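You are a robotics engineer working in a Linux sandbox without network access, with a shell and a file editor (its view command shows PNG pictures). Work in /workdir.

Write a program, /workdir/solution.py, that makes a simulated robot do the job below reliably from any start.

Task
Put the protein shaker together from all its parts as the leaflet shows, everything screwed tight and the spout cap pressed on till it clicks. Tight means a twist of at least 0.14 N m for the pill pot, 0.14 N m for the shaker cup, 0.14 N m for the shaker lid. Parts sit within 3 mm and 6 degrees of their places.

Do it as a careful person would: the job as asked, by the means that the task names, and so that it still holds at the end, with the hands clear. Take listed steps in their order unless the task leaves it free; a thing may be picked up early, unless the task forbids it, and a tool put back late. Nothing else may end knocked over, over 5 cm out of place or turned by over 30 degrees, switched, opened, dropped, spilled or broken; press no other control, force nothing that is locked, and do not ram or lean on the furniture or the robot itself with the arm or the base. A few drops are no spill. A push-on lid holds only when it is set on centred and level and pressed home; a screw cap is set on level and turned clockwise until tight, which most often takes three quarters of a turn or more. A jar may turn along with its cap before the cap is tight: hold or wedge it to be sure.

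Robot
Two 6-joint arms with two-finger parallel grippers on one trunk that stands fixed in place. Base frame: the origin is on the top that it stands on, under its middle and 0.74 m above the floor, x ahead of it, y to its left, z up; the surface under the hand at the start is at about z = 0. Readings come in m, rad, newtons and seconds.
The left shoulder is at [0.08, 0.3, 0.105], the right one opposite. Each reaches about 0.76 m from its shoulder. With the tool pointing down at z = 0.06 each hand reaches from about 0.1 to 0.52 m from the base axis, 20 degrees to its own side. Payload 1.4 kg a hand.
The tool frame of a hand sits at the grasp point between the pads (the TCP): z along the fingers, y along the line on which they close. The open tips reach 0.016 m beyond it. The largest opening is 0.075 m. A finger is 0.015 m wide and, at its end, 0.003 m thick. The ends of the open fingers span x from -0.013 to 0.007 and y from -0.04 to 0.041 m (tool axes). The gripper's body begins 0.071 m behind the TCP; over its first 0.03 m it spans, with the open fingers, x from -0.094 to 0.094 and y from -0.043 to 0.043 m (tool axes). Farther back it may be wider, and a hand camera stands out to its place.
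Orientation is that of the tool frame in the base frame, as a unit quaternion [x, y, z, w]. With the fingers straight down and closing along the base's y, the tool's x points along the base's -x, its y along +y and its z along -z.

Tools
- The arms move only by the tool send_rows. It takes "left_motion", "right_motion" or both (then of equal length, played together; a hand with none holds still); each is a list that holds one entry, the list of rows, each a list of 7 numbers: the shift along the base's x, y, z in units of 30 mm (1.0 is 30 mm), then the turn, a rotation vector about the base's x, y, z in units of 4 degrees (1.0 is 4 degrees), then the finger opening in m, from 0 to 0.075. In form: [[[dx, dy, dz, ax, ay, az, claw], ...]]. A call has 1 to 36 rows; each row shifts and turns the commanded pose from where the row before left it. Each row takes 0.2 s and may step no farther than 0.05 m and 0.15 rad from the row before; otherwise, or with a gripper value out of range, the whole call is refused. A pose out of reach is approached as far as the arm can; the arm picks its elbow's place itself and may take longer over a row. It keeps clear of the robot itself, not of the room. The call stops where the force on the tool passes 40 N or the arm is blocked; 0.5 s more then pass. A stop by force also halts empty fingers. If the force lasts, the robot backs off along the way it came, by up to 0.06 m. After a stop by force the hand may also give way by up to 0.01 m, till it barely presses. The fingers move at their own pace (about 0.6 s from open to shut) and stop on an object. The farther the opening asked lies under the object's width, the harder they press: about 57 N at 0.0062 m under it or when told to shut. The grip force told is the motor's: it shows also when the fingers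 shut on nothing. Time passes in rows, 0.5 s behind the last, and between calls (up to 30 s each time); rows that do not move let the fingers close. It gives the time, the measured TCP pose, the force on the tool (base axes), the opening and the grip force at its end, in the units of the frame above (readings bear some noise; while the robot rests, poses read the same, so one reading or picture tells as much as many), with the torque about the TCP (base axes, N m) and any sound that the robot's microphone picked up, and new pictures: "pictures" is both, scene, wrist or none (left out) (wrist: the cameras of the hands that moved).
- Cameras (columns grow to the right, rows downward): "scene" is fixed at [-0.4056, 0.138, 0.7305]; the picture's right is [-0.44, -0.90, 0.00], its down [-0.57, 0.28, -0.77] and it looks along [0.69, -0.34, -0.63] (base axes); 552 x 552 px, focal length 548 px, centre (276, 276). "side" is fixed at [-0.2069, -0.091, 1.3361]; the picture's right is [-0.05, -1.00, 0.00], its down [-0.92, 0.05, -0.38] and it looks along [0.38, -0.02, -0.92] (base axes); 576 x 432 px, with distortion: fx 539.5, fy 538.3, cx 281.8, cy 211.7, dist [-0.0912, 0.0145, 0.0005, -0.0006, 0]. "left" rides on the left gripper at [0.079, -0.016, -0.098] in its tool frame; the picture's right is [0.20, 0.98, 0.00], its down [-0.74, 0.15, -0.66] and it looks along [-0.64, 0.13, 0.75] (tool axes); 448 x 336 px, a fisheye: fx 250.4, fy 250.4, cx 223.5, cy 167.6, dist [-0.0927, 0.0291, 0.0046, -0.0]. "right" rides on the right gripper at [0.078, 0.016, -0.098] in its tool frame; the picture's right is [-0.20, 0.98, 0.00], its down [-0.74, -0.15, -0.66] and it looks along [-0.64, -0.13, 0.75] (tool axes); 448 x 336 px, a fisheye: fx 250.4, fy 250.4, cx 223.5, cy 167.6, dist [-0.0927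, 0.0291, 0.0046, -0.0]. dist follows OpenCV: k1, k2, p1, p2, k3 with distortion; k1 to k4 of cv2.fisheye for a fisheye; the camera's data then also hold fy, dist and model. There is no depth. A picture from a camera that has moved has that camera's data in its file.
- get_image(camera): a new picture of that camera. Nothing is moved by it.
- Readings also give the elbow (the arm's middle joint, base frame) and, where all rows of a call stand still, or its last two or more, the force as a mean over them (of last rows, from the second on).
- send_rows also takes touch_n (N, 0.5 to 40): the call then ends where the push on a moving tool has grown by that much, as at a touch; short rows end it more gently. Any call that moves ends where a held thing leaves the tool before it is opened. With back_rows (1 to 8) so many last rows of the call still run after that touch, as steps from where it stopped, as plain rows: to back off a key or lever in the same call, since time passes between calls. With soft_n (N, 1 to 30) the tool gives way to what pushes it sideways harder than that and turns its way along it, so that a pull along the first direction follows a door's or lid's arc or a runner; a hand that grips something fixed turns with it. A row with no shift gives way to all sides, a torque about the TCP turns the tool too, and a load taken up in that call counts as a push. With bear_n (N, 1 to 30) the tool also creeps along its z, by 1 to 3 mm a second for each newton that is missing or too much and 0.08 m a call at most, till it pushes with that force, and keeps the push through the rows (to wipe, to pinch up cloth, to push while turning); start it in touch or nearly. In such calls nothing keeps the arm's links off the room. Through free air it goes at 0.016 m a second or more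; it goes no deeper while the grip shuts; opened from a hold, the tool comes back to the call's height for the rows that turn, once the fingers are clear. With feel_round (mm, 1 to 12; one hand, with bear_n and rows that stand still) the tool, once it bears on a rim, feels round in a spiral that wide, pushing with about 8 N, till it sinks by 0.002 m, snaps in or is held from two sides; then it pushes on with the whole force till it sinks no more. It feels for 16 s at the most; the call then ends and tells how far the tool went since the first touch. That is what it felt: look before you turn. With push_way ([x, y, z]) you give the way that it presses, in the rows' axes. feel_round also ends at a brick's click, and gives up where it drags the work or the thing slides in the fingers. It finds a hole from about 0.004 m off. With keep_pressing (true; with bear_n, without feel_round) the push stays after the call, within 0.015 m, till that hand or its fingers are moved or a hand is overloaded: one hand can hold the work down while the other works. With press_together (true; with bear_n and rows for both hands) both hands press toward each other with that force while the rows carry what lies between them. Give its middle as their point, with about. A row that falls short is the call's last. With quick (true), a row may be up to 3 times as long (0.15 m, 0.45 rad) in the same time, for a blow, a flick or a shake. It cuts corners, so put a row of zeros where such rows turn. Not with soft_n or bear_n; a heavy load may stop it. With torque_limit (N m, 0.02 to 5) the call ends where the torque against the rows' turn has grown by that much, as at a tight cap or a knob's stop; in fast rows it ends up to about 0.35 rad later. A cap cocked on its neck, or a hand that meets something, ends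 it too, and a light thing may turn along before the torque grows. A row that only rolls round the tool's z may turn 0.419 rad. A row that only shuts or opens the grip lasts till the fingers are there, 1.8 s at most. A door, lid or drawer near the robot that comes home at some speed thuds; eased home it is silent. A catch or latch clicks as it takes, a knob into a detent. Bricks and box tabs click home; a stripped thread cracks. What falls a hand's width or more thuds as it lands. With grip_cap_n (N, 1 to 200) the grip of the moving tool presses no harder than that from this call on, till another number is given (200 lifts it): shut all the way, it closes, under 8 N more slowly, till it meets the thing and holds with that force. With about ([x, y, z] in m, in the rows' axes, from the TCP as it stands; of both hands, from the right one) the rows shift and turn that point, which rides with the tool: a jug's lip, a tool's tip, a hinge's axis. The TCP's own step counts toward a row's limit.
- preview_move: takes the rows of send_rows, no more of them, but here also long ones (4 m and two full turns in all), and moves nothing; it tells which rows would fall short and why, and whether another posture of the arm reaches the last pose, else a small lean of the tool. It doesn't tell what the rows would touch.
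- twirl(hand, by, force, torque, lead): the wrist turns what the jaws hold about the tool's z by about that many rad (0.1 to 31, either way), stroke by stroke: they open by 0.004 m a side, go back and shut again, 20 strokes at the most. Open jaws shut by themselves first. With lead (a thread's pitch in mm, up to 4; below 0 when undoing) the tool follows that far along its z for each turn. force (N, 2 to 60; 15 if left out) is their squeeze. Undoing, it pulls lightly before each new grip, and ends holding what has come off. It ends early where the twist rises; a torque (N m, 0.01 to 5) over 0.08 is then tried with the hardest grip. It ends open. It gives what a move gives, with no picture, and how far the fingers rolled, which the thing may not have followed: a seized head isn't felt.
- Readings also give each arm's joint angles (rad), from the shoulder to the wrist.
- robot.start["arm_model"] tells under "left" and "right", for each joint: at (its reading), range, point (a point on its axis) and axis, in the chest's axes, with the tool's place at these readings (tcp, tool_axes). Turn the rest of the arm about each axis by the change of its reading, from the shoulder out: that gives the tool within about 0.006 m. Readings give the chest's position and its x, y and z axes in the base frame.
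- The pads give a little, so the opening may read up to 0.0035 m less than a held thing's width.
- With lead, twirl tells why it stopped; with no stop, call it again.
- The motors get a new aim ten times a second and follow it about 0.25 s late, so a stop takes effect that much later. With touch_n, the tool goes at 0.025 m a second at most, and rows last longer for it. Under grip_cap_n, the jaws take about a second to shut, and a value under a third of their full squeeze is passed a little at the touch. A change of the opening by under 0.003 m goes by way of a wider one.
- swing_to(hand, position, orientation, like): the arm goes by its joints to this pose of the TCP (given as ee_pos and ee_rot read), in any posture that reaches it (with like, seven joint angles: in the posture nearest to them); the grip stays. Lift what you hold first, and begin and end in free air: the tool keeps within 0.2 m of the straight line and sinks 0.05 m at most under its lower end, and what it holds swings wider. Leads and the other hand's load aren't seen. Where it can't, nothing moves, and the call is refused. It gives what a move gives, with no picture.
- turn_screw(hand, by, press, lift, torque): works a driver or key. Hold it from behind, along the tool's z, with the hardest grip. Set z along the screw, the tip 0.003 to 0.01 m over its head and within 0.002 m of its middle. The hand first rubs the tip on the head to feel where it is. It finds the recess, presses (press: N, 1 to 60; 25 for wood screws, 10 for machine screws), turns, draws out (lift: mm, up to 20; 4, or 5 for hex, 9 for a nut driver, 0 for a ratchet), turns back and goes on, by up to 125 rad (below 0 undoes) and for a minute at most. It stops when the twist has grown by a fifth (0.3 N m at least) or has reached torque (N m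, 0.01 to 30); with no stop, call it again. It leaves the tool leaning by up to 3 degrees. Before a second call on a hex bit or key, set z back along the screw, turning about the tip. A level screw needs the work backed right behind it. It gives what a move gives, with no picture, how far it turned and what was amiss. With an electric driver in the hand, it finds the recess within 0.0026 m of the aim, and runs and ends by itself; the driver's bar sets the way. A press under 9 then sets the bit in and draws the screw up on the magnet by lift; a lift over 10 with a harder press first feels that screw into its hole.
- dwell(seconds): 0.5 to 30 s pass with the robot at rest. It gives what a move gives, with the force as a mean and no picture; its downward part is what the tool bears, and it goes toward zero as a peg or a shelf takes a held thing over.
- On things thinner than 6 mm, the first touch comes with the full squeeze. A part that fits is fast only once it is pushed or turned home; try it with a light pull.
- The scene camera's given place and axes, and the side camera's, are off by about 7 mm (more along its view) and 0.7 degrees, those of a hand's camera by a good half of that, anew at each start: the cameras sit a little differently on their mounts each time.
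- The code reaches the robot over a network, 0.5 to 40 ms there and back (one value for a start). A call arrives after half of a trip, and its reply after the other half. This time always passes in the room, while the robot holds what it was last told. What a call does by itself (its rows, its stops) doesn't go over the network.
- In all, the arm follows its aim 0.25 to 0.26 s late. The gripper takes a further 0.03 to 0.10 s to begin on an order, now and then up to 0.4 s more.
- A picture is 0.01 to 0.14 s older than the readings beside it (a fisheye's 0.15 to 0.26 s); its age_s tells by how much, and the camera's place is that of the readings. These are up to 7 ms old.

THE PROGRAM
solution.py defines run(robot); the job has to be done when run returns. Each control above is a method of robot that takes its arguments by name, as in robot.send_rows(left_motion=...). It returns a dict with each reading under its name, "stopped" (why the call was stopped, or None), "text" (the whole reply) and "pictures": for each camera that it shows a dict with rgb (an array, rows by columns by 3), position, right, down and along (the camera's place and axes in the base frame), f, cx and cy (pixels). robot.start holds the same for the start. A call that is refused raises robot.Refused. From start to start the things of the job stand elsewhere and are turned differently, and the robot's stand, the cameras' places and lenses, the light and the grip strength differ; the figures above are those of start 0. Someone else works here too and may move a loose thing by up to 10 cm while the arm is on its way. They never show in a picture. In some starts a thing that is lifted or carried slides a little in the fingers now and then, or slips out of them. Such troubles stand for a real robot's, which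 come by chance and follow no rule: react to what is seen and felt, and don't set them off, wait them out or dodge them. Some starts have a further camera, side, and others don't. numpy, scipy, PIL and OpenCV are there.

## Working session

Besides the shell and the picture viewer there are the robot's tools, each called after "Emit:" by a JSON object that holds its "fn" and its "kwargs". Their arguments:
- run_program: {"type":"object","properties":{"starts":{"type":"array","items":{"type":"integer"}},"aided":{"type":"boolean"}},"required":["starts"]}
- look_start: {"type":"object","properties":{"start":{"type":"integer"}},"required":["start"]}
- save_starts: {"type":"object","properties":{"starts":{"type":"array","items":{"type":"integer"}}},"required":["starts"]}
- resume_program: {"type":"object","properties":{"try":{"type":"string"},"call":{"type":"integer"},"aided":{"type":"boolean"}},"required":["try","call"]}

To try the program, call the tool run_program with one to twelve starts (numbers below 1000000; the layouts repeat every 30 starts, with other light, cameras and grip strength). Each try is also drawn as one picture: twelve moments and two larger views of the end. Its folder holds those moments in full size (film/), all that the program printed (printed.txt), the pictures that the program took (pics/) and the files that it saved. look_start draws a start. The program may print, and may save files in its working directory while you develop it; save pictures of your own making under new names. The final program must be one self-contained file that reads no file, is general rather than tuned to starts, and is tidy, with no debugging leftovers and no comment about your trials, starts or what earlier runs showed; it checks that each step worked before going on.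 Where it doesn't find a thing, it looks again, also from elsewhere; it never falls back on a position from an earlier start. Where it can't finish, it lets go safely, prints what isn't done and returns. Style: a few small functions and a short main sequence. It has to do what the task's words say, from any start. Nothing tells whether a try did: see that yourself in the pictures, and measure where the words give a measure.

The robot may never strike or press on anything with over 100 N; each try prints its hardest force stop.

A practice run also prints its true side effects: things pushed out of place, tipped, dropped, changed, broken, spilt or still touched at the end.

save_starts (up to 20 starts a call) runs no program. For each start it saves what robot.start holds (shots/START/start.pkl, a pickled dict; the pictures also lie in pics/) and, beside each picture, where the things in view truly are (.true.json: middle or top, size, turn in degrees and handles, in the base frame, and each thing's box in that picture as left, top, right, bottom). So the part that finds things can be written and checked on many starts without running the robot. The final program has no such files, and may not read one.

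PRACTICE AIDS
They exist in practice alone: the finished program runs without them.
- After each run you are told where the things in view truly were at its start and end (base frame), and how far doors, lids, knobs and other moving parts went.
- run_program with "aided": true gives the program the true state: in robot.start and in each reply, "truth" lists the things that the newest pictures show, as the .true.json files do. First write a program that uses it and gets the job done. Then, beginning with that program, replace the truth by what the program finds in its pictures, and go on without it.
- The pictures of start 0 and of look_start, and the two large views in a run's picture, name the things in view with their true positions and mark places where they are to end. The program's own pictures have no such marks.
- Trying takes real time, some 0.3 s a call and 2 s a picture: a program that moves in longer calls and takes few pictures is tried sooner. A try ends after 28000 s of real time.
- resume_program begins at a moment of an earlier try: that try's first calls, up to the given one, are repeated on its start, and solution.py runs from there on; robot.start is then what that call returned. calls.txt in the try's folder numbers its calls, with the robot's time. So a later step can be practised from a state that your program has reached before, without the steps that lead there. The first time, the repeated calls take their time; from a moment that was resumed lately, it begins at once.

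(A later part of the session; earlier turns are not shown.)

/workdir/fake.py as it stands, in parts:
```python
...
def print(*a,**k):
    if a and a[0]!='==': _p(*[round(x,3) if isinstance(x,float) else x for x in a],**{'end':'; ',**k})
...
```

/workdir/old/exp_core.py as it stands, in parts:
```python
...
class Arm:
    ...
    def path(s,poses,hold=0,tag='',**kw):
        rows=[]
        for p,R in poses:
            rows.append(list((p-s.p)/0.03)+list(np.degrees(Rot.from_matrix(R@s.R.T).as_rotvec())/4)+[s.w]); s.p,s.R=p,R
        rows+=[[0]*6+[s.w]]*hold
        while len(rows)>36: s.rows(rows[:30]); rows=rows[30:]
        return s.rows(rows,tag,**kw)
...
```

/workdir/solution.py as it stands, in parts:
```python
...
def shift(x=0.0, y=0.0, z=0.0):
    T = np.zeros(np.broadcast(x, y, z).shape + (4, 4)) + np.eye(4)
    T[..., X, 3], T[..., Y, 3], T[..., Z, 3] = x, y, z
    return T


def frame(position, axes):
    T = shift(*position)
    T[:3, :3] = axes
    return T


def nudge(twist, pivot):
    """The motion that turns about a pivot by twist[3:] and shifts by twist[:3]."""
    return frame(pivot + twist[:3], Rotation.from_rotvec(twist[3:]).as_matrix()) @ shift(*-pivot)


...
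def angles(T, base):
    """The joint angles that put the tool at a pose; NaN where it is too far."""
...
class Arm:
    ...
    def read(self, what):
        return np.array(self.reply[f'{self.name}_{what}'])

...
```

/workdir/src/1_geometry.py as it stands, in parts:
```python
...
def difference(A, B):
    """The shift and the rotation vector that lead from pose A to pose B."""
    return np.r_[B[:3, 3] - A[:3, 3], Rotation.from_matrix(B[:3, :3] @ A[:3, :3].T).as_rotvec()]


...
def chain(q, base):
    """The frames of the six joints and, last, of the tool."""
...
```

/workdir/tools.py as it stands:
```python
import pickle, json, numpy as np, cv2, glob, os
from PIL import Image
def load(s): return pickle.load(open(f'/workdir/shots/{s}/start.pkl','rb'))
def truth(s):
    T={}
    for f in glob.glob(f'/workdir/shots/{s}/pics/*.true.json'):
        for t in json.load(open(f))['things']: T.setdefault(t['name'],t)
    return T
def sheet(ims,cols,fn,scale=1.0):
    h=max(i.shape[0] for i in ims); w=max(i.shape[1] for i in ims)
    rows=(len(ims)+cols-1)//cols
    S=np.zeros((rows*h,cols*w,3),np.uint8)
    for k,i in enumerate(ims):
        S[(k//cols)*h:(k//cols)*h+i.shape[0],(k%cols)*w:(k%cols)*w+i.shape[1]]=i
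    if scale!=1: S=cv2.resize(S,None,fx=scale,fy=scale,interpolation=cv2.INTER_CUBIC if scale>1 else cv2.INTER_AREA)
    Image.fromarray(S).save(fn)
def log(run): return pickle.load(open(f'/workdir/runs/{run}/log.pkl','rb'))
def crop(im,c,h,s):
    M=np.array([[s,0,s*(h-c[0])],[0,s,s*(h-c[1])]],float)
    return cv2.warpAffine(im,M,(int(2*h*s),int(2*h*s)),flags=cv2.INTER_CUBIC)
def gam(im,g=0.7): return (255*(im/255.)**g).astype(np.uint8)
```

Emit:
{"fn": "run_program", "kwargs": {"starts": [3,17], "aided": true}}

```text
start 3: the program ran to its end; ended at 115 s after 42 calls; force stops 0; side effects: shake scoop is still touched; picture: runs/024_start3/film.png
truly, at the start (base frame, m): powder pot middle [0.156, -0.126, 0.025], turned -71.0 degrees; powder scoop middle [0.247, -0.016, 0.022], turned -120.0 degrees; pill divider middle [0.456, 0.009, 0.012], turned -87.0 degrees; carry loop middle [0.341, -0.406, 0.004], turned -135.0 degrees; mixing grid middle [0.238, -0.12, 0.01], turned 101.0 degrees; pill pot middle [0.352, -0.302, 0.019], turned -179.0 degrees; shaker cup middle [0.368, -0.067, 0.081], turned -130.0 degrees; shaker lid middle [0.178, -0.28, 0.016], turned -109.0 degrees; spout cap middle [0.371, -0.228, 0.01], turned -161.0 degrees; leaflet middle [0.628, -0.21, 0.133], turned -90.0 degrees; blue day pod middle [0.408, -0.625, 0.014], turned -84.0 degrees; green day pod middle [0.326, -0.625, 0.014], turned -93.0 degrees; red day pod middle [0.244, -0.625, 0.014], turned -86.0 degrees; orange day pod middle [0.49, -0.66, 0.014], turned -95.0 degrees; pink day pod middle [0.408, -0.695, 0.014], turned -87.0 degrees; purple day pod middle [0.326, -0.695, 0.014], turned -92.0 degrees
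truly, at the end (base frame, m): powder pot middle [0.156, -0.126, 0.025], turned -71.0 degrees; powder scoop middle [0.248, -0.017, 0.064], turned -119.0 degrees; pill divider middle [0.456, 0.009, 0.012], turned -87.0 degrees; carry loop middle [0.341, -0.406, 0.004], turned -135.0 degrees; mixing grid middle [0.238, -0.12, 0.01], turned 101.0 degrees; pill pot middle [0.352, -0.302, 0.019], turned -179.0 degrees; shaker cup middle [0.368, -0.067, 0.081], turned -130.0 degrees; shaker lid middle [0.178, -0.28, 0.016], turned -109.0 degrees; spout cap middle [0.371, -0.228, 0.01], turned -161.0 degrees; red day pod middle [0.244, -0.625, 0.014], turned -86.0 degrees; green day pod middle [0.326, -0.625, 0.014], turned -93.0 degrees; blue day pod middle [0.408, -0.625, 0.014], turned -84.0 degrees; yellow day pod middle [0.244, -0.695, 0.014], turned -88.0 degrees; leaflet middle [0.628, -0.21, 0.133], turned -90.0 degrees; purple day pod middle [0.326, -0.695, 0.014], turned -92.0 degrees
== scoop
Traceback (most recent call last):
  File "solution.py", line 1504, in run
    try: _run(Spy(robot))
         ~~~~^^^^^^^^^^^^
  File "solution.py", line 1471, in run
    step(bench, part)
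    ~~~~^^^^^^^^^^^^^
  File "solution.py", line 1340, in insert
    arm, side = bring(bench, part)
                ~~~~~^^^^^^^^^^^^^
  File "solution.py", line 1325, in bring
    hover(bench, choice.arm, side)
    ~~~~~^^^^^^^^^^^^^^^^^^^^^^^^^
  File "solution.py", line 1317, in hover
    travel(bench, arm, carry(arm, seat_of(bench, arm.load) + [0, 0, clearance(bench, arm.load)], side))
    ~~~~~~^^^^^^^^^^^^^^^^^^^^^^^^^^^^^^^^^^^^^^^^^^^^^^^^^^^^^^^^^^^^^^^^^^^^^^^^^^^^^^^^^^^^^^^^^^^^^
  File "solution.py", line 897, in travel
    raise Trouble(f'the {arm.name} arm cannot reach')
<run_path>.Trouble: the left arm cannot reach

calls 43 cpu 27

start 17: the program ran to its end; ended at 384 s after 171 calls; force stops 0; side effects: shake divider is still touched; picture: runs/024_start17/film.png
truly, at the start (base frame, m): powder pot middle [0.256, 0.309, 0.025], turned 6.0 degrees; powder scoop middle [0.206, 0.152, 0.022], turned 54.0 degrees; pill divider middle [0.467, 0.242, 0.012], turned 100.0 degrees; carry loop middle [0.148, 0.015, 0.004], turned 165.0 degrees; mixing grid middle [0.433, 0.314, 0.01], turned 85.0 degrees; pill pot middle [0.293, 0.515, 0.019], turned 97.0 degrees; shaker cup middle [0.391, 0.178, 0.081], turned 142.0 degrees; shaker lid middle [0.295, 0.13, 0.016], turned -35.0 degrees; spout cap middle [0.345, 0.003, 0.01], turned 88.0 degrees; pink day pod middle [0.408, -0.295, 0.014], turned -87.0 degrees; blue day pod middle [0.408, -0.225, 0.014], turned -84.0 degrees; purple day pod middle [0.326, -0.295, 0.014], turned -92.0 degrees; orange day pod middle [0.49, -0.26, 0.014], turned -95.0 degrees; green day pod middle [0.326, -0.225, 0.014], turned -93.0 degrees; yellow day pod middle [0.244, -0.295, 0.014], turned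 -88.0 degrees; red day pod middle [0.244, -0.225, 0.014], turned -86.0 degrees
truly, at the end (base frame, m): powder pot middle [0.24, -0.086, 0.025], turned 134.0 degrees; powder scoop middle [0.242, -0.084, 0.026], turned -53.0 degrees; pill divider middle [0.232, -0.083, 0.082], turned 76.0 degrees; carry loop middle [0.148, 0.015, 0.004], turned 165.0 degrees; mixing grid middle [0.433, 0.314, 0.01], turned 85.0 degrees; pill pot middle [0.24, -0.086, 0.059], turned 8.0 degrees; shaker cup middle [0.391, 0.178, 0.081], turned 142.0 degrees; shaker lid middle [0.295, 0.13, 0.016], turned -35.0 degrees; spout cap middle [0.345, 0.003, 0.01], turned 88.0 degrees; red day pod middle [0.244, -0.225, 0.014], turned -86.0 degrees; green day pod middle [0.326, -0.225, 0.014], turned -93.0 degrees; yellow day pod middle [0.244, -0.295, 0.014], turned -88.0 degrees; blue day pod middle [0.408, -0.225, 0.014], turned -84.0 degrees; purple day pod middle [0.326, -0.295, 0.014], turned -92.0 degrees; pink day pod middle [0.408, -0.295, 0.014], turned -87.0 degrees; pill caddy middle [0.288, -0.5, 0.009], turned -90.0 degrees
g [ 0.7 -0.3  0.5] Fz -1.6 Tz -0.03 w 0.0104 true [-2.1 -1.9 46.5] tilt 0 0 yaw 103.0 9.0
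   #143 l line [ 0.1 -0.1 -2.5] lag [ 1.  -0.8 -1.4] Fz 1.2 Tz -0.01 w 0.0104 true [-1.1  0.1 32.5] tilt 1 0 yaw 103.0 9.0
   #145 l line [ 1.1 -0.6 -1.6] lag [ 1.4 -1.3 -2.8] Fz 1.0 Tz 0.01 w 0.0104 true [-0.1  0.2 29.5] tilt 1 0 yaw 104.0 9.0
   #147 l line [ 1.6 -1.9  1.1] lag [ 2.6 -3.3 -2.3] Fz -0.4 Tz -0.02 w 0.0102 true [ 0.9 -0.8 31.5] tilt 0 0 yaw 104.0 9.0
   #149 l line [-0.2  2.  -0.7] lag [ 2.5 -1.4 -2.4] Fz 1.2 Tz 0.0 w 0.0102 true [-1.1  3.2 30.5] tilt 1 0 yaw 104.0 9.0
   #151 l lowered [ 4.4 -6.9  7.1] lag [ 5.9 -4.3  3.8] Fz 7.1 Tz 0.0 w 0.0104 true [ 0.9 -3.   0.5] tilt 34 0 yaw 102.0 10.0
   #153 l line [ 5.  -7.  -2.4] lag [ 4.6 -0.8 -0.7] Fz -2.1 Tz 0.02 w 0.0102 true [ 1.9 -4.  37.5] tilt 35 0 yaw 102.0 9.0
   #155 l line [ 0.7  2.  -1.8] lag [ 4.2 -0.  -2.1] Fz 1.4 Tz 0.02 w 0.0102 true [-3.1  5.  25.5] tilt 36 0 yaw 102.0 9.0
   #157 l line [0.5 0.5 0.7] lag [ 4.1  0.3 -1.6] Fz -0.5 Tz -0.01 w 0.0102 true [-3.1  4.  23.5] tilt 35 0 yaw 102.0 9.0
   #159 l lowered [ 2.4 -5.9  9.7] lag [ 4.4 -3.8  7.5] Fz 13.9 Tz -0.03 w 0.0106 true [-1.  -1.6  3.5] tilt 49 2 yaw 83.0 9.0
   #161 l line [ 4.5 -8.1 -3.5] lag [ 1.5 -1.2 -1.6] Fz -1.0 Tz -0.02 w 0.0106 true [ 1.  -3.7 35.5] tilt 51 0 yaw 82.0 8.0
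   #163 l line [ 0.7  1.8 -2.3] lag [ 2.4  0.2 -3.1] Fz 1.8 Tz 0.02 w 0.0106 true [-3.   5.3 24.5] tilt 51 0 yaw 82.0 8.0
   #165 l line [1.5 0.1 3.7] lag [ 2.8 -0.8 -1.1] Fz -1.2 Tz 0.02 w 0.0106 true [-2.   3.3 25.5] tilt 51 0 yaw 82.0 8.0
   #167 l line [ 0.7  0.7 -2.7] lag [ 3.1 -0.  -2.7] Fz 1.6 Tz -0.05 w 0.0106 true [-3.   4.3 19.5] tilt 51 0 yaw 82.0 8.0
   #169 l line [ 1.3 -2.3  1.1] lag [ 4.  -1.9 -1.7] Fz -2.3 Tz -0.01 w 0.0106 true [-3.   2.3 23.5] tilt 51 0 yaw 82.0 8.0
   #171 l lowered [ 0.8 -1.8  9.2] lag [ 4.7 -3.   6.4] Fz 13.5 Tz -0.02 w 0.0106 true [-3.1  1.8  2.5] tilt 55 1 yaw 76.0 8.0
Traceback (most recent call last):
  File "solution.py", line 1504, in run
    try: _run(Spy(robot))
         ~~~~^^^^^^^^^^^^
  File "solution.py", line 1471, in run
    step(bench, part)
    ~~~~^^^^^^^^^^^^^
  File "solution.py", line 1341, in insert
    lower(bench, arm, arm, side, 0.0155 if part is SCOOP else 0.0005)
    ~~~~~^^^^^^^^^^^^^^^^^^^^^^^^^^^^^^^^^^^^^^^^^^^^^^^^^^^^^^^^^^^^
  File "solution.py", line 1306, in lower
    raise Trouble(f'the {arm.load.name} does not go on')
<run_path>.Trouble: the divider does not go on

calls 172 cpu 42
```

```bash
cd /workdir && cat runs/024_start17/printed.txt | cut -c1-200 | head -32; python3 replay.py 024_start17 132 153 | tail -2
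```

```text
== scoop
   #62 l line [2.1 0.5 0.5] lag [ 1.  -0.6  1.3] Fz 1.6 Tz -0.04 w 0.0107 true [ 1.  0. 65.] tilt 0 0 yaw 179.0 6.0
   #64 l line [-0.6  0.5 -0.2] lag [ 0.6 -0.   1.6] Fz 1.4 Tz -0.03 w 0.0107 true [-2.  0. 53.] tilt 0 0 yaw 179.0 6.0
   #66 l line [-0.7  0.3  1.1] lag [-0.1  0.1  2.3] Fz 0.4 Tz 0.0 w 0.0107 true [-2.  0. 50.] tilt 0 0 yaw 179.0 6.0
   #68 l lowered [ 0.4 -1.4 -1. ] lag [ 0.3 -0.9  2. ] Fz 1.0 Tz -0.04 w 0.0107 true [-1. -2. 14.] tilt 0 0 yaw 180.0 6.0
   #71 l seated 0.48 along [-1.2 -0.2  2.4] [ 0.2 -1.5 -0.1] lag [ 0.8 -2.6 -1.1] Fz -1.0 Tz -0.02 w 0.0197 true [-1. -2.  0.] tilt 0 0 yaw 180.0 6.0
== pill pot
stroke 0.06 [ 78. -72.] post -19.745681386469798
   #81 l line [ 1.1  0.5 -0.4] lag [-0.3 -0.2  1.6] Fz 0.2 Tz 0.02 w 0.0568 true [ 0.  0. 30.] tilt 0 0 yaw 55.0 6.0
   #83 l line [1.3 0.3 0.8] lag [ 1.4 -0.   2.3] Fz 0.3 Tz 0.0 w 0.0568 true [ 0.  0. 19.] tilt 0 0 yaw 55.0 6.0
   #85 l line [ 0.6 -0.4 -2.6] lag [ 1.7 -0.5  1.3] Fz 0.4 Tz 0.0 w 0.0568 true [-1. -1. 13.] tilt 0 0 yaw 54.0 6.0
   #87 l lowered [-0.4 -1.   1.5] lag [ 1.  -0.6  2.3] Fz 0.6 Tz 0.0 w 0.0568 true [-1.  0.  8.] tilt 0 0 yaw 54.0 6.0
   #88 l stroke [0. 0. 0.] lag [1.  3.6 3.1] Fz 4.9 Tz 0.05 w 0.0568 true [0. 0. 4.] tilt 0 0 yaw -20.0 -31.0
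   #94 l stroke [0. 0. 0.] lag [0.6 3.6 4.5] Fz 10.8 Tz 0.03 w 0.0563 true [0. 1. 3.] tilt 1 1 yaw -169.0 -39.0
   #100 l stroke [0. 0. 0.] lag [2.4 5.2 5.4] Fz 7.5 Tz 0.02 w 0.057 true [0. 0. 2.] tilt 0 0 yaw 41.0 -41.0
   #105 l stroke [0. 0. 0.] lag [-3.4  3.2  3.9] Fz 8.5 Tz 0.04 w 0.0566 true [0. 0. 1.] tilt 0 0 yaw -63.0 -44.0
== pill pot
aloft 0.004319866082321457 [300. 150.  80.] 62.38772658324761 [88.1  8.1]
site 0.23821484548751345 [240. -90.]
   #116 l stroke [0. 0. 0.] lag [ 1.4  0.9 -1.4] Fz -2.1 Tz 0.06 w 0.0566 true [ 0. -1.  1.] tilt 1 1 yaw -28.0 30.0
   #121 TEXT stopped in row 22 (left hand): the torque grew by the amount asked; the commanded pose is now the measured one
STOP the left arm stopped: stopped in row 22 (left hand): the torque grew by the amount asked; the commanded pose is now the measured one left 500.00000000000006 69.1297174589122
   #121 l stop [0. 0. 0.] lag [0. 0. 0.] Fz -1.7 Tz 0.01 w 0.0566 true [0. 0. 0.] tilt 0 0 yaw -18.0 108.0
== divider
   #141 l line [-1.1 -2.  -1. ] lag [ 0.7 -0.3  0.5] Fz -1.6 Tz -0.03 w 0.0104 true [-2.1 -1.9 46.5] tilt 0 0 yaw 103.0 9.0
   #143 l line [ 0.1 -0.1 -2.5] lag [ 1.  -0.8 -1.4] Fz 1.2 Tz -0.01 w 0.0104 true [-1.1  0.1 32.5] tilt 1 0 yaw 103.0 9.0
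   #145 l line [ 1.1 -0.6 -1.6] lag [ 1.4 -1.3 -2.8] Fz 1.0 Tz 0.01 w 0.0104 true [-0.1  0.2 29.5] tilt 1 0 yaw 104.0 9.0
   #147 l line [ 1.6 -1.9  1.1] lag [ 2.6 -3.3 -2.3] Fz -0.4 Tz -0.02 w 0.0102 true [ 0.9 -0.8 31.5] tilt 0 0 yaw 104.0 9.0
   #149 l line [-0.2  2.  -0.7] lag [ 2.5 -1.4 -2.4] Fz 1.2 Tz 0.0 w 0.0102 true [-1.1  3.2 30.5] tilt 1 0 yaw 104.0 9.0
   #151 l lowered [ 4.4 -6.9  7.1] lag [ 5.9 -4.3  3.8] Fz 7.1 Tz 0.0 w 0.0104 true [ 0.9 -3.   0.5] tilt 34 0 yaw 102.0 10.0
   #153 l line [ 5.  -7.  -2.4] lag [ 4.6 -0.8 -0.7] Fz -2.1 Tz 0.02 w 0.0102 true [ 1.9 -4.  37.5] tilt 35 0 yaw 102.0 9.0
   #155 l line [ 0.7  2.  -1.8] lag [ 4.2 -0.  -2.1] Fz 1.4 Tz 0.02 w 0.0102 true [-3.1  5.  25.5] tilt 36 0 yaw 102.0 9.0
   #151 l lowered [ 4.4 -6.9  7.1] lag [ 5.9 -4.3  3.8] Fz 7.1 Tz 0.0 w 0.0104 true [ 0.9 -3.   0.5] tilt 34 0 yaw 102.0 10.0
   #153 l line [ 5.  -7.  -2.4] lag [ 4.6 -0.8 -0.7] Fz -2.1 Tz 0.02 w 0.0102 true [ 1.9 -4.  37.5] tilt 35 0 yaw 102.0 9.0
```

View /workdir/v/a.png

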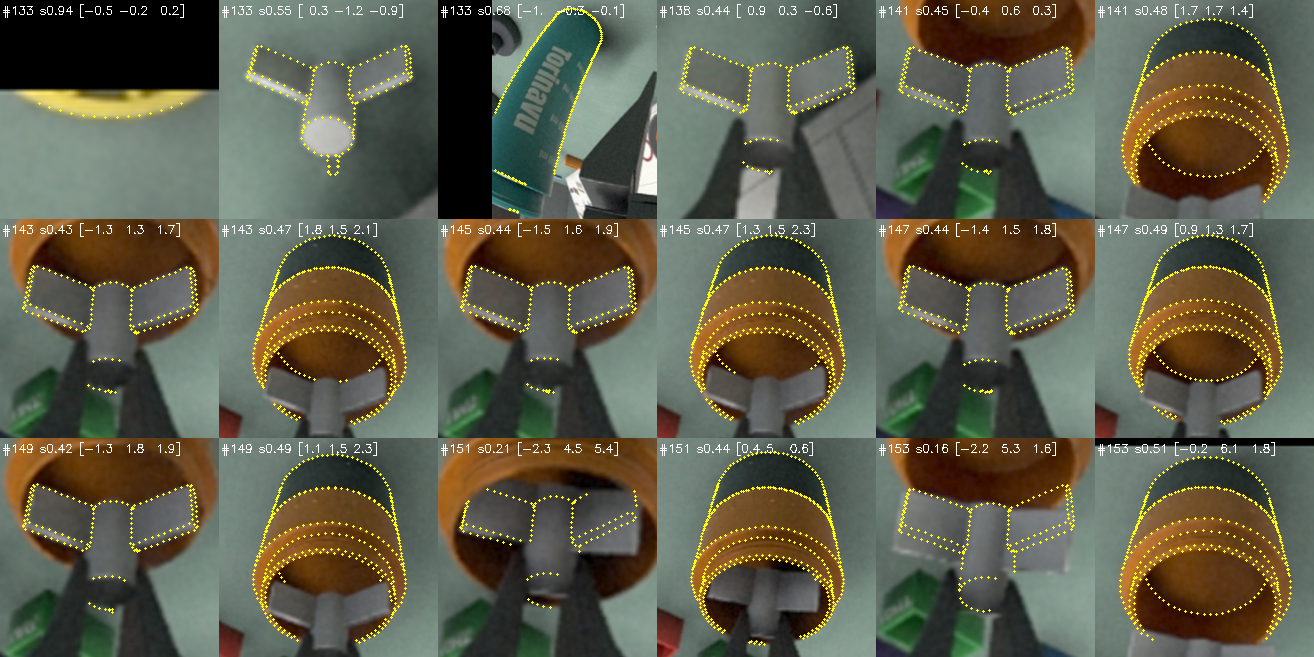

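```bash
cd /workdir && cat > hyst.py <<'E'
from tools import *
import sys
REPLAY=True
exec(open('solution.py').read())
def series(run,h):
    L=log(run); pl=shift(0.06,0.3*(1 if h=='left' else -1),0.1053)
    rd=lambda r:frame(np.array(r[h+'_ee_pos']),Rotation.from_quat(r[h+'_ee_rot']).as_matrix())
    A=rd(L[0][2]); out=[]; path=[angles(A,pl)]
    for k,(n,kw,r) in enumerate(L[1:],1):
        if h+'_motion' not in kw: continue
        rows=kw[h+'_motion'][0]; path=[]
        for row in rows:
            A=nudge(np.r_[np.array(row[:3])*.03,np.radians(4)*np.array(row[3:6])],A[:3,3])@A; path.append(angles(A,pl))
        if r['stopped']: A=rd(r); break
        out.append((k,np.array(path),angles(rd(r),pl),np.array(r[h+'_force']),np.array(r[h+'_joint angles'])))
    return out
if __name__=='__main__':
    np.set_printoptions(precision=2)
    S=series(sys.argv[1],sys.argv[2]); prev=None
    for k,p,q,f,j in S:
        if int(sys.argv[3])<=k<=int(sys.argv[4]) and prev is not None: print(k,len(p),'cmd',np.degrees(p[-1]-prev),'lag',np.degrees(p[-1]-q),f)
        prev=p[-1]
E
python3 hyst.py 024_start17 left 55 90;  python3 hyst.py 021_start4 left 136 158
```

```text
55 1 cmd [-1.1   0.44  2.33 -2.73 -0.13 -1.28] lag [-0.48 -0.12  0.27 -0.5  -0.03 -0.86] [ 0.6 -0.3  1.4]
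56 4 cmd [-0.24  1.59  6.6  -8.2   0.   -0.24] lag [ 0.08 -0.14  0.29 -0.47 -0.03 -0.3 ] [0.2 0.6 1.6]
57 1 cmd [0. 0. 0. 0. 0. 0.] lag [ 0.04 -0.12  0.3  -0.5  -0.03 -0.34] [-0.3  0.   1.1]
58 5 cmd [ 0.33 -1.88 -9.15 11.04 -0.    0.33] lag [ 0.11 -0.21  0.07 -0.19 -0.04 -0.37] [-0.1  0.  -2. ]
59 1 cmd [0. 0. 0. 0. 0. 0.] lag [ 0.13 -0.23  0.08 -0.19 -0.04 -0.36] [ 1.3  0.7 -1.7]
60 25 cmd [ 65.17  11.19 -14.2    3.99  -1.94 -62.64] lag [-0.23 -0.1  -0.04 -0.24 -0.09 -0.85] [-0.9  0.3 -1.6]
61 2 cmd [ 0.44  0.13  1.03 -1.35  0.27 -0.41] lag [ 0.14 -0.2   0.4  -0.43  0.16 -0.65] [0.3 1.2 1. ]
62 1 cmd [0. 0. 0. 0. 0. 0.] lag [ 0.14 -0.28  0.43 -0.48  0.17 -0.65] [0.5 0.3 1.6]
63 3 cmd [-0.11 -0.32  3.11 -2.79  0.   -0.11] lag [ 0.01 -0.19  0.42 -0.57  0.17 -0.78] [1.  0.4 0.5]
64 1 cmd [0. 0. 0. 0. 0. 0.] lag [ 0.01 -0.19  0.42 -0.57  0.17 -0.78] [1.6 1.  1.4]
65 2 cmd [-0.13  0.19  0.71 -0.9   0.   -0.13] lag [-0.07 -0.    0.42 -0.76  0.17 -0.74] [ 0.8 -0.6  1.9]
66 1 cmd [0. 0. 0. 0. 0. 0.] lag [-0.07 -0.    0.42 -0.76  0.17 -0.74] [0.7 1.2 0.4]
67 12 cmd [-0.07  1.47  6.89 -8.36  0.   -0.07] lag [ 0.11 -0.05  0.41 -0.68  0.16 -0.11] [0.2 1.1 1.7]
68 1 cmd [0. 0. 0. 0. 0. 0.] lag [ 0.11 -0.03  0.39 -0.68  0.16 -0.11] [-0.2 -0.3  1. ]
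69 1 cmd [0. 0. 0. 0. 0. 0.] lag [ 0.23 -0.11  0.31 -0.53  0.16 -0.1 ] [-1.2  0.   1.3]
70 5 cmd [-0.03 -1.48 -9.1  10.58  0.   -0.03] lag [ 0.55 -0.13 -0.26  0.17  0.15  0.11] [-0.6  0.9 -1.1]
71 1 cmd [0. 0. 0. 0. 0. 0.] lag [ 0.58 -0.12 -0.24  0.15  0.15  0.14] [-0.7  0.9 -1. ]
72 14 cmd [ 40.41  30.48 -25.21  -5.68  -0.93  -4.55] lag [-0.34  0.39 -0.37  0.07 -0.03 -0.49] [-1.7 -1.8 -0.3]
73 1 cmd [0. 0. 0. 0. 0. 0.] lag [-0.34  0.39 -0.37  0.07 -0.03 -0.49] [-0.4 -1.1 -0.6]
74 1 cmd [-0.2   0.96  1.63 -2.18  0.05 -0.21] lag [-0.2   0.41 -0.16 -0.1   0.03 -0.62] [-2.1 -1.7  0.1]
75 4 cmd [ 0.12  2.24  5.84 -8.08 -0.    0.12] lag [-0.12  0.44 -0.24 -0.06  0.02 -0.65] [0.1 0.4 2. ]
76 1 cmd [0. 0. 0. 0. 0. 0.] lag [-0.09  0.02  0.14 -0.34  0.14 -0.4 ] [-1.4 -0.5  2. ]
77 5 cmd [-0.16 -2.7  -7.96 10.66  0.   -0.16] lag [ 0.13 -0.14 -0.07  0.04  0.14 -0.44] [-0.6  0.5 -2.4]
78 1 cmd [0. 0. 0. 0. 0. 0.] lag [ 0.14 -0.15 -0.03  0.01  0.14 -0.43] [-0.1  0.7 -1.9]
79 21 cmd [-39.57 -26.    25.54   1.21   0.77   2.81] lag [-0.08  0.59 -0.65  0.27  0.05 -0.13] [2.4 0.  0.5]
80 2 cmd [ 0.11  0.12  0.75 -0.76  0.08  0.22] lag [-0.05  0.46 -0.21 -0.28  0.02 -0.  ] [0.5 0.3 1.1]
81 1 cmd [0. 0. 0. 0. 0. 0.] lag [-0.07  0.49 -0.23 -0.29  0.02 -0.03] [0.8 0.5 0.2]
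82 3 cmd [-0.1   0.21  2.5  -2.7   0.   -0.1 ] lag [-0.07  0.16  0.22 -0.41  0.02 -0.14] [-0.2  1.3  1. ]
83 1 cmd [0. 0. 0. 0. 0. 0.] lag [-0.07  0.16  0.22 -0.41  0.02 -0.14] [-0.8  1.4  0.3]
84 2 cmd [-0.05 -0.07  1.18 -1.11  0.   -0.05] lag [ 0.08 -0.06  0.18 -0.25  0.02 -0.1 ] [0.4 0.3 1.2]
85 1 cmd [0. 0. 0. 0. 0. 0.] lag [ 0.06 -0.06  0.18 -0.25  0.02 -0.13] [0.2 0.4 0.4]
86 3 cmd [ 0.11  0.22  1.34 -1.56 -0.    0.11] lag [ 0.05  0.26  0.14 -0.43  0.02 -0.01] [ 0.7 -0.1  1.7]
87 1 cmd [0. 0. 0. 0. 0. 0.] lag [ 0.05  0.26  0.14 -0.43  0.02 -0.01] [-1.  -0.9  0.6]
88 23 cmd [-12.15  -6.83   6.48  -0.37   2.11  62.85] lag [-0.   -0.03  0.36 -0.73  1.36  0.47] [1.4 0.3 4.9]
89 1 cmd [-0.   -0.24 -0.48  1.06 -2.11  0.  ] lag [-0.03  0.19 -0.09  0.09 -0.24  0.04] [-2.3  1.6 -2.3]
90 1 cmd [0. 0. 0. 0. 0. 0.] lag [ 0.03  0.24 -0.01 -0.05  0.02  0.11] [ 2.1 -0.7  0. ]
139 24 cmd [-98.59  68.49 -27.62  -6.3    1.06 -77.07] lag [ 0.23  0.58 -0.69  0.63 -0.49 -0.15] [-0.7  3.2 -0.3]
140 1 cmd [0. 0. 0. 0. 0. 0.] lag [ 0.23  0.58 -0.69  0.63 -0.49 -0.15] [ 0.2  2.8 -1.3]
141 1 cmd [-0.1   1.12  1.26 -2.08 -0.   -0.09] lag [ 0.23  1.11 -1.38  1.2  -0.51 -0.02] [-0.4  3.1  0.5]
142 4 cmd [-0.12  1.33  5.56 -6.89  0.   -0.12] lag [ 0.23  1.18 -1.8   1.44 -0.48 -0.03] [-1.   5.   1.8]
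143 1 cmd [0. 0. 0. 0. 0. 0.] lag [ 0.14  1.3  -1.94  1.55 -0.6   0.24] [ 1.4 -2.8  5. ]
144 5 cmd [ 0.17 -1.59 -7.9   9.49 -0.    0.17] lag [ 0.11  0.96 -1.95  1.65 -0.69  0.21] [-0.6  0.1 -1.6]
145 1 cmd [0. 0. 0. 0. 0. 0.] lag [ 0.11  0.94 -1.89  1.62 -0.69  0.21] [ 0.7  0.1 -1.5]
146 23 cmd [  5.96 -10.73   2.98   7.04   0.28  79.32] lag [ 0.   -0.44  0.52 -0.3  -0.44  0.52] [ 1.8 -3.4  2.2]
147 2 cmd [-0.25 -0.3   1.24 -0.77  0.16  0.65] lag [ 0.1  -0.26  0.16 -0.38 -0.47  0.62] [ 0.4 -4.1  1.1]
148 1 cmd [0. 0. 0. 0. 0. 0.] lag [ 0.1  -0.26  0.16 -0.38 -0.47  0.62] [ 2.  -3.1  1.3]
149 2 cmd [-0.17  0.17  2.01 -2.18 -0.   -0.17] lag [ 0.03  0.03 -0.12 -0.24 -0.49  0.46] [ 1.  -1.6  0.4]
150 1 cmd [0. 0. 0. 0. 0. 0.] lag [ 0.03  0.03 -0.12 -0.24 -0.49  0.46] [ 1.2 -1.6  0.3]
151 2 cmd [-0.13  0.07  0.98 -1.06 -0.   -0.13] lag [-0.05 -0.02  0.26 -0.57 -0.49  0.38] [ 0.6 -0.2  1.4]
152 1 cmd [0. 0. 0. 0. 0. 0.] lag [-0.05 -0.02  0.26 -0.57 -0.49  0.38] [ 0.2 -0.7  1.8]
153 11 cmd [-0.19  0.42  6.73 -7.16 -0.   -0.19] lag [-0.08  0.05  0.47 -0.69 -0.5   0.28] [ 1.6 -3.   9.6]
154 1 cmd [0. 0. 0. 0. 0. 0.] lag [-0.07  0.06  0.46 -0.69 -0.5   0.3 ] [ 1.3 -3.2  7.7]
155 1 cmd [0. 0. 0. 0. 0. 0.] lag [-0.04 -0.11  0.57 -0.88 -0.55  0.07] [-0.6 -1.1  3. ]
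156 5 cmd [ 0.19 -0.41 -9.69 10.1   0.    0.19] lag [-0.19 -0.56  0.5  -0.45 -0.64 -0.07] [-0.5  0.4 -0.8]
157 1 cmd [0. 0. 0. 0. 0. 0.] lag [-0.19 -0.56  0.5  -0.45 -0.64 -0.07] [ 0.6 -1.4 -1.3]
158 21 cmd [ 92.64 -57.88  24.25  -0.26  -2.81  -1.99] lag [-1.65 -0.07  0.34 -0.68 -1.61 -1.32] [ 0.2 -0.7 -0.3]
```

```bash
cd /workdir && cat > t.py <<'E'
from hyst import *
np.set_printoptions(precision=2)
for run,h in (('024_start17','left'),('021_start4','left'),('021_start4','right'),('022_start4','right')):
    S=series(run,h); side=1 if h=='left' else -1; pl=shift(0.06,0.3*side,0.1053)
    J=np.array([[-side*j[0],j[1],j[3],j[4],-side*(j[5]-np.pi/2),-side*j[6]] for k,p,q,f,j in S]); Q=np.array([s[2] for s in S])
    d=np.array([difference(chain(a,pl)[-1],chain(b,pl)[-1]) for a,b in zip(J,Q)])
    print(run,h,len(S),'pose-vs-joints mean',d[:,:3].mean(0)*1e3,'sd',d[:,:3].std(0)*1e3,np.degrees(d[:,3:].std(0)), 'step sd',np.diff(d[:,:3],axis=0).std(0)*1e3)
    if h=='left' and run[:3]=='024':
        prev=None
        for (k,p,q,f,j),a,e in zip(S,J,d):
            if prev is not None and (55<=k<=87): print(k,len(p),'cmd',np.degrees(p[-1]-prev[0]),'dJ',np.degrees(a-prev[1]),'pose-J',e[:3]*1e3)
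            prev=p[-1],a
E
python3 t.py
```

```text
024_start17 left 86 pose-vs-joints mean [ 0.06 -0.    0.04] sd [0.23 0.23 0.23] [0.06 0.07 0.06] step sd [0.28 0.24 0.22]
55 1 cmd [-1.1   0.44  2.33 -2.73 -0.13 -1.28] dJ [-0.8   0.29  2.06 -2.52  0.   -0.4 ] pose-J [ 0.18  0.09 -0.25]
56 4 cmd [-0.24  1.59  6.6  -8.2   0.   -0.24] dJ [-0.8   1.6   6.59 -8.19  0.   -0.69] pose-J [ 0.14  0.01 -0.23]
57 1 cmd [0. 0. 0. 0. 0. 0.] dJ [0. 0. 0. 0. 0. 0.] pose-J [ 0.24  0.11 -0.13]
58 5 cmd [ 0.33 -1.88 -9.15 11.04 -0.    0.33] dJ [ 0.34 -1.72 -8.88 10.71 -0.11  0.29] pose-J [-0.12 -0.39  0.16]
59 1 cmd [0. 0. 0. 0. 0. 0.] dJ [0. 0. 0. 0. 0. 0.] pose-J [-0.12 -0.49  0.16]
60 25 cmd [ 65.17  11.19 -14.2    3.99  -1.94 -62.64] dJ [ 65.49  11.12 -14.09   4.07  -1.89 -62.11] pose-J [ 0.34 -0.28  0.2 ]
61 2 cmd [ 0.44  0.13  1.03 -1.35  0.27 -0.41] dJ [ 0.11  0.17  0.52 -1.2   0.06 -0.57] pose-J [-0.13 -0.37 -0.16]
62 1 cmd [0. 0. 0. 0. 0. 0.] dJ [0.   0.   0.06 0.   0.   0.  ] pose-J [ 0.01 -0.35 -0.06]
63 3 cmd [-0.11 -0.32  3.11 -2.79  0.   -0.11] dJ [ 0.   -0.4   3.15 -2.69  0.    0.  ] pose-J [ 0.18 -0.24  0.08]
64 1 cmd [0. 0. 0. 0. 0. 0.] dJ [0. 0. 0. 0. 0. 0.] pose-J [ 0.18 -0.24  0.08]
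65 2 cmd [-0.13  0.19  0.71 -0.9   0.   -0.13] dJ [-0.11  0.11  0.69 -0.69  0.   -0.11] pose-J [ 0.21 -0.08  0.31]
66 1 cmd [0. 0. 0. 0. 0. 0.] dJ [0. 0. 0. 0. 0. 0.] pose-J [ 0.21 -0.08  0.31]
67 12 cmd [-0.07  1.47  6.89 -8.36  0.   -0.07] dJ [-0.29  1.43  6.88 -8.48  0.   -0.8 ] pose-J [-0.14  0.09 -0.04]
68 1 cmd [0. 0. 0. 0. 0. 0.] dJ [0. 0. 0. 0. 0. 0.] pose-J [-0.24  0.09 -0.04]
69 1 cmd [0. 0. 0. 0. 0. 0.] dJ [-0.11  0.17  0.    0.    0.    0.  ] pose-J [ 0.06  0.06 -0.15]
70 5 cmd [-0.03 -1.48 -9.1  10.58  0.   -0.03] dJ [-0.4  -1.49 -8.48  9.85  0.   -0.29] pose-J [ 0.23  0.25 -0.02]
71 1 cmd [0. 0. 0. 0. 0. 0.] dJ [0. 0. 0. 0. 0. 0.] pose-J [0.23 0.15 0.08]
72 14 cmd [ 40.41  30.48 -25.21  -5.68  -0.93  -4.55] dJ [ 41.37  29.91 -25.04  -5.67  -0.8   -3.78] pose-J [ 0.29 -0.13 -0.  ]
73 1 cmd [0. 0. 0. 0. 0. 0.] dJ [0. 0. 0. 0. 0. 0.] pose-J [ 0.29 -0.13 -0.  ]
74 1 cmd [-0.2   0.96  1.63 -2.18  0.05 -0.21] dJ [-0.34  0.97  1.32 -1.89  0.   -0.23] pose-J [ 0.17 -0.05 -0.33]
75 4 cmd [ 0.12  2.24  5.84 -8.08 -0.    0.12] dJ [ 0.06  2.23  5.9  -8.19  0.    0.11] pose-J [-0.08 -0.35 -0.16]
76 1 cmd [0. 0. 0. 0. 0. 0.] dJ [-0.06  0.4  -0.17  0.29 -0.06 -0.23] pose-J [0.58 0.63 0.43]
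77 5 cmd [-0.16 -2.7  -7.96 10.66  0.   -0.16] dJ [-0.34 -2.52 -7.91 10.31  0.   -0.17] pose-J [ 0.11  0.01 -0.07]
78 1 cmd [0. 0. 0. 0. 0. 0.] dJ [0. 0. 0. 0. 0. 0.] pose-J [0.21 0.01 0.03]
79 21 cmd [-39.57 -26.    25.54   1.21   0.77   2.81] dJ [-39.36 -26.81  26.18   0.97   0.97   2.69] pose-J [ 0.36  0.21 -0.13]
80 2 cmd [ 0.11  0.12  0.75 -0.76  0.08  0.22] dJ [ 0.06  0.29  0.29 -0.29  0.    0.  ] pose-J [-0.08  0.02  0.01]
81 1 cmd [0. 0. 0. 0. 0. 0.] dJ [0.   0.   0.   0.11 0.   0.  ] pose-J [ 0.29  0.15 -0.1 ]
82 3 cmd [-0.1   0.21  2.5  -2.7   0.   -0.1 ] dJ [-0.06  0.52  2.12 -2.75  0.    0.  ] pose-J [-0.06  0.    0.26]
83 1 cmd [0. 0. 0. 0. 0. 0.] dJ [0. 0. 0. 0. 0. 0.] pose-J [-0.06  0.    0.26]
84 2 cmd [-0.05 -0.07  1.18 -1.11  0.   -0.05] dJ [-0.23  0.11  1.32 -1.26  0.   -0.11] pose-J [0.4  0.15 0.44]
85 1 cmd [0. 0. 0. 0. 0. 0.] dJ [0.11 0.   0.   0.   0.   0.  ] pose-J [ 0.41 -0.14  0.44]
86 3 cmd [ 0.11  0.22  1.34 -1.56 -0.    0.11] dJ [ 0.11  0.    1.2  -1.32  0.    0.11] pose-J [-0.13 -0.29  0.1 ]
87 1 cmd [0. 0. 0. 0. 0. 0.] dJ [0. 0. 0. 0. 0. 0.] pose-J [-0.13 -0.29  0.1 ]
021_start4 left 66 pose-vs-joints mean [-0.02  0.11 -0.03] sd [0.28 0.25 0.32] [0.06 0.06 0.05] step sd [0.33 0.25 0.41]
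021_start4 right 93 pose-vs-joints mean [-0.02 -0.08  0.06] sd [0.23 0.25 0.23] [0.06 0.06 0.07] step sd [0.27 0.27 0.29]
022_start4 right 90 pose-vs-joints mean [-0.03  0.    0.06] sd [0.23 0.24 0.29] [0.06 0.07 0.07] step sd [0.27 0.3  0.3 ]
```

```bash
cd /workdir && cat > t.py <<'E'
from hyst import *
from scipy.optimize import least_squares
np.set_printoptions(precision=2)
for run,h in (('024_start17','left'),('021_start4','left'),('021_start4','right'),('024_start3','left')):
    S=series(run,h); side=1 if h=='left' else -1; pl=shift(0.06,0.3*side,0.1053)
    S=[s for s in S if s[0]<(88 if h=='left' and run[:3]=='024' else 79 if h=='right' else 100)]
    J=np.array([[-side*j[0],j[1],j[3],j[4],-side*(j[5]-np.pi/2),-side*j[6]] for k,p,q,f,j in S]); C=chain(np.array([s[1][-1] for s in S]),pl)[-1]
    def lag(x):
        T=C.copy(); T[:,:3,3]+=x[:3]; T[:,:3,:3]=T[:,:3,:3]@Rotation.from_rotvec(x[3:6]).as_matrix()
        return angles(T,pl)-J
    x=least_squares(lambda x:lag(x).ravel(),np.zeros(6),loss='soft_l1',f_scale=0.005).x
    print(run,h,len(S),'offset',x[:3]*1e3,np.degrees(x[3:]),'sd before',np.degrees(lag(0*x).std(0)),'after',np.degrees(lag(x).std(0)))
    if run=='024_start17':
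        prev=None; Lg=lag(x)
        for (k,p,q,f,j),l in zip(S,Lg):
            if prev is not None and len(p)>1: print(k,len(p),'cmd',np.degrees(p[-1]-prev),'lag',np.degrees(l))
            prev=p[-1]
E
python3 t.py
```

```text
024_start17 left 60 offset [-0.74  0.13  0.86] [0.04 0.04 0.18] sd before [0.45 0.26 0.29 0.24 0.3  0.49] after [0.43 0.25 0.3  0.23 0.28 0.46]
3 24 cmd [-71.76 -20.9   -8.28  -5.41   0.11  48.58] lag [-1.15 -0.3  -0.43  0.07 -0.74 -0.55]
7 3 cmd [-1.32 -0.28 -0.05 -0.29 -0.89 -0.91] lag [-0.87 -0.18 -0.31  0.01 -0.71 -0.67]
11 11 cmd [-69.16  38.97  -6.11   2.78   1.81 -50.06] lag [-0.14 -0.36  0.56 -0.1   0.08 -0.5 ]
13 12 cmd [ 54.87  -9.41   7.91  -7.88  18.14 113.27] lag [ 0.63  0.12 -0.36  0.09  0.55  0.99]
15 13 cmd [-69.02  26.57 -27.61   9.85 -17.13  -7.43] lag [-0.23 -0.12 -0.48  0.43 -0.3   0.12]
17 21 cmd [ 65.34 -13.02  15.89  -2.36  -1.38 -54.65] lag [-0.41  0.2   0.28 -0.33 -0.03 -0.31]
19 13 cmd [-59.13 -23.35  28.51 -51.18   0.99   0.13] lag [ 0.17  0.14 -0.58  0.01 -0.    0.11]
21 20 cmd [143.3   -8.6   -5.61  50.3   16.77  62.6 ] lag [-0.25  0.14  0.19  0.06  0.24 -0.02]
23 9 cmd [-65.86 -11.06 -12.98  -1.51 -19.14 -63.89] lag [-0.76  0.13 -0.08 -0.38 -0.94 -0.8 ]
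38 28 cmd [-68.83  27.23  17.08  -8.46   4.01  76.86] lag [ 0.17 -0.42  0.28 -0.14  0.36  0.61]
40 28 cmd [ 69.4  -20.73 -17.5    3.47  -2.89 -76.5 ] lag [ 0.78 -0.44 -0.03  0.31  0.61  0.31]
43 10 cmd [-82.11   4.44  14.26   7.13 -15.06 -62.1 ] lag [ 0.83 -0.34  0.2   0.02 -0.23  0.69]
45 19 cmd [ 29.71   0.98  -0.22   0.68  35.78 127.02] lag [ 0.55  0.39 -0.15  0.19  0.35  0.67]
47 24 cmd [ 53.64  -5.25 -14.46  -7.11 -19.56 -64.62] lag [-0.38  0.07 -0.1  -0.3  -0.53 -0.75]
53 29 cmd [-81.92  12.99  23.01  -1.72   1.97  66.44] lag [-0.46 -0.29 -0.11 -0.03 -0.03  0.01]
56 4 cmd [-0.24  1.59  6.6  -8.2   0.   -0.24] lag [-0.2  -0.19  0.19 -0.23 -0.16 -0.43]
58 5 cmd [ 0.33 -1.88 -9.15 11.04 -0.    0.33] lag [-0.21 -0.3  -0.1   0.07 -0.05 -0.38]
60 25 cmd [ 65.17  11.19 -14.2    3.99  -1.94 -62.64] lag [-0.27 -0.25 -0.17 -0.03 -0.04 -0.65]
61 2 cmd [ 0.44  0.13  1.03 -1.35  0.27 -0.41] lag [ 0.05 -0.3   0.35 -0.17  0.18 -0.49]
63 3 cmd [-0.11 -0.32  3.11 -2.79  0.   -0.11] lag [-0.05 -0.23  0.26 -0.26  0.18 -0.59]
65 2 cmd [-0.13  0.19  0.71 -0.9   0.   -0.13] lag [-0.06 -0.16  0.28 -0.47  0.18 -0.61]
67 12 cmd [-0.07  1.47  6.89 -8.36  0.   -0.07] lag [ 0.15 -0.14  0.32 -0.35  0.19  0.13]
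70 5 cmd [-0.03 -1.48 -9.1  10.58  0.   -0.03] lag [ 0.64 -0.27 -0.34  0.37  0.19  0.39]
72 14 cmd [ 40.41  30.48 -25.21  -5.68  -0.93  -4.55] lag [-0.26  0.35 -0.49  0.3   0.06 -0.33]
75 4 cmd [ 0.12  2.24  5.84 -8.08 -0.    0.12] lag [-0.06  0.31 -0.2   0.11  0.11 -0.31]
77 5 cmd [-0.16 -2.7  -7.96 10.66  0.   -0.16] lag [ 0.19 -0.24 -0.12  0.19  0.17 -0.06]
79 21 cmd [-39.57 -26.    25.54   1.21   0.77   2.81] lag [-0.08  0.52 -0.75  0.47 -0.04 -0.  ]
80 2 cmd [ 0.11  0.12  0.75 -0.76  0.08  0.22] lag [-0.02  0.34 -0.28 -0.    0.04  0.22]
82 3 cmd [-0.1   0.21  2.5  -2.7   0.   -0.1 ] lag [-0.06  0.02  0.11 -0.07  0.04  0.12]
84 2 cmd [-0.05 -0.07  1.18 -1.11  0.   -0.05] lag [ 0.12 -0.16 -0.02  0.08  0.04  0.19]
86 3 cmd [ 0.11  0.22  1.34 -1.56 -0.    0.11] lag [-0.    0.05  0.12 -0.16  0.04  0.18]
021_start4 left 17 offset [-0.48  0.71 -1.22] [-0.22  0.35 -0.15] sd before [0.31 0.2  0.24 0.38 0.44 0.53] after [0.32 0.1  0.17 0.21 0.37 0.47]
021_start4 right 59 offset [-0.86 -0.29  0.1 ] [-0.04  0.07 -0.  ] sd before [0.2  0.24 0.32 0.34 0.18 0.25] after [0.19 0.24 0.29 0.32 0.17 0.23]
024_start3 left 23 offset [-0.33 -1.08 -0.83] [-0.2   0.07  0.13] sd before [0.31 0.35 0.51 0.44 0.3  0.33] after [0.11 0.26 0.34 0.29 0.15 0.22]
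```

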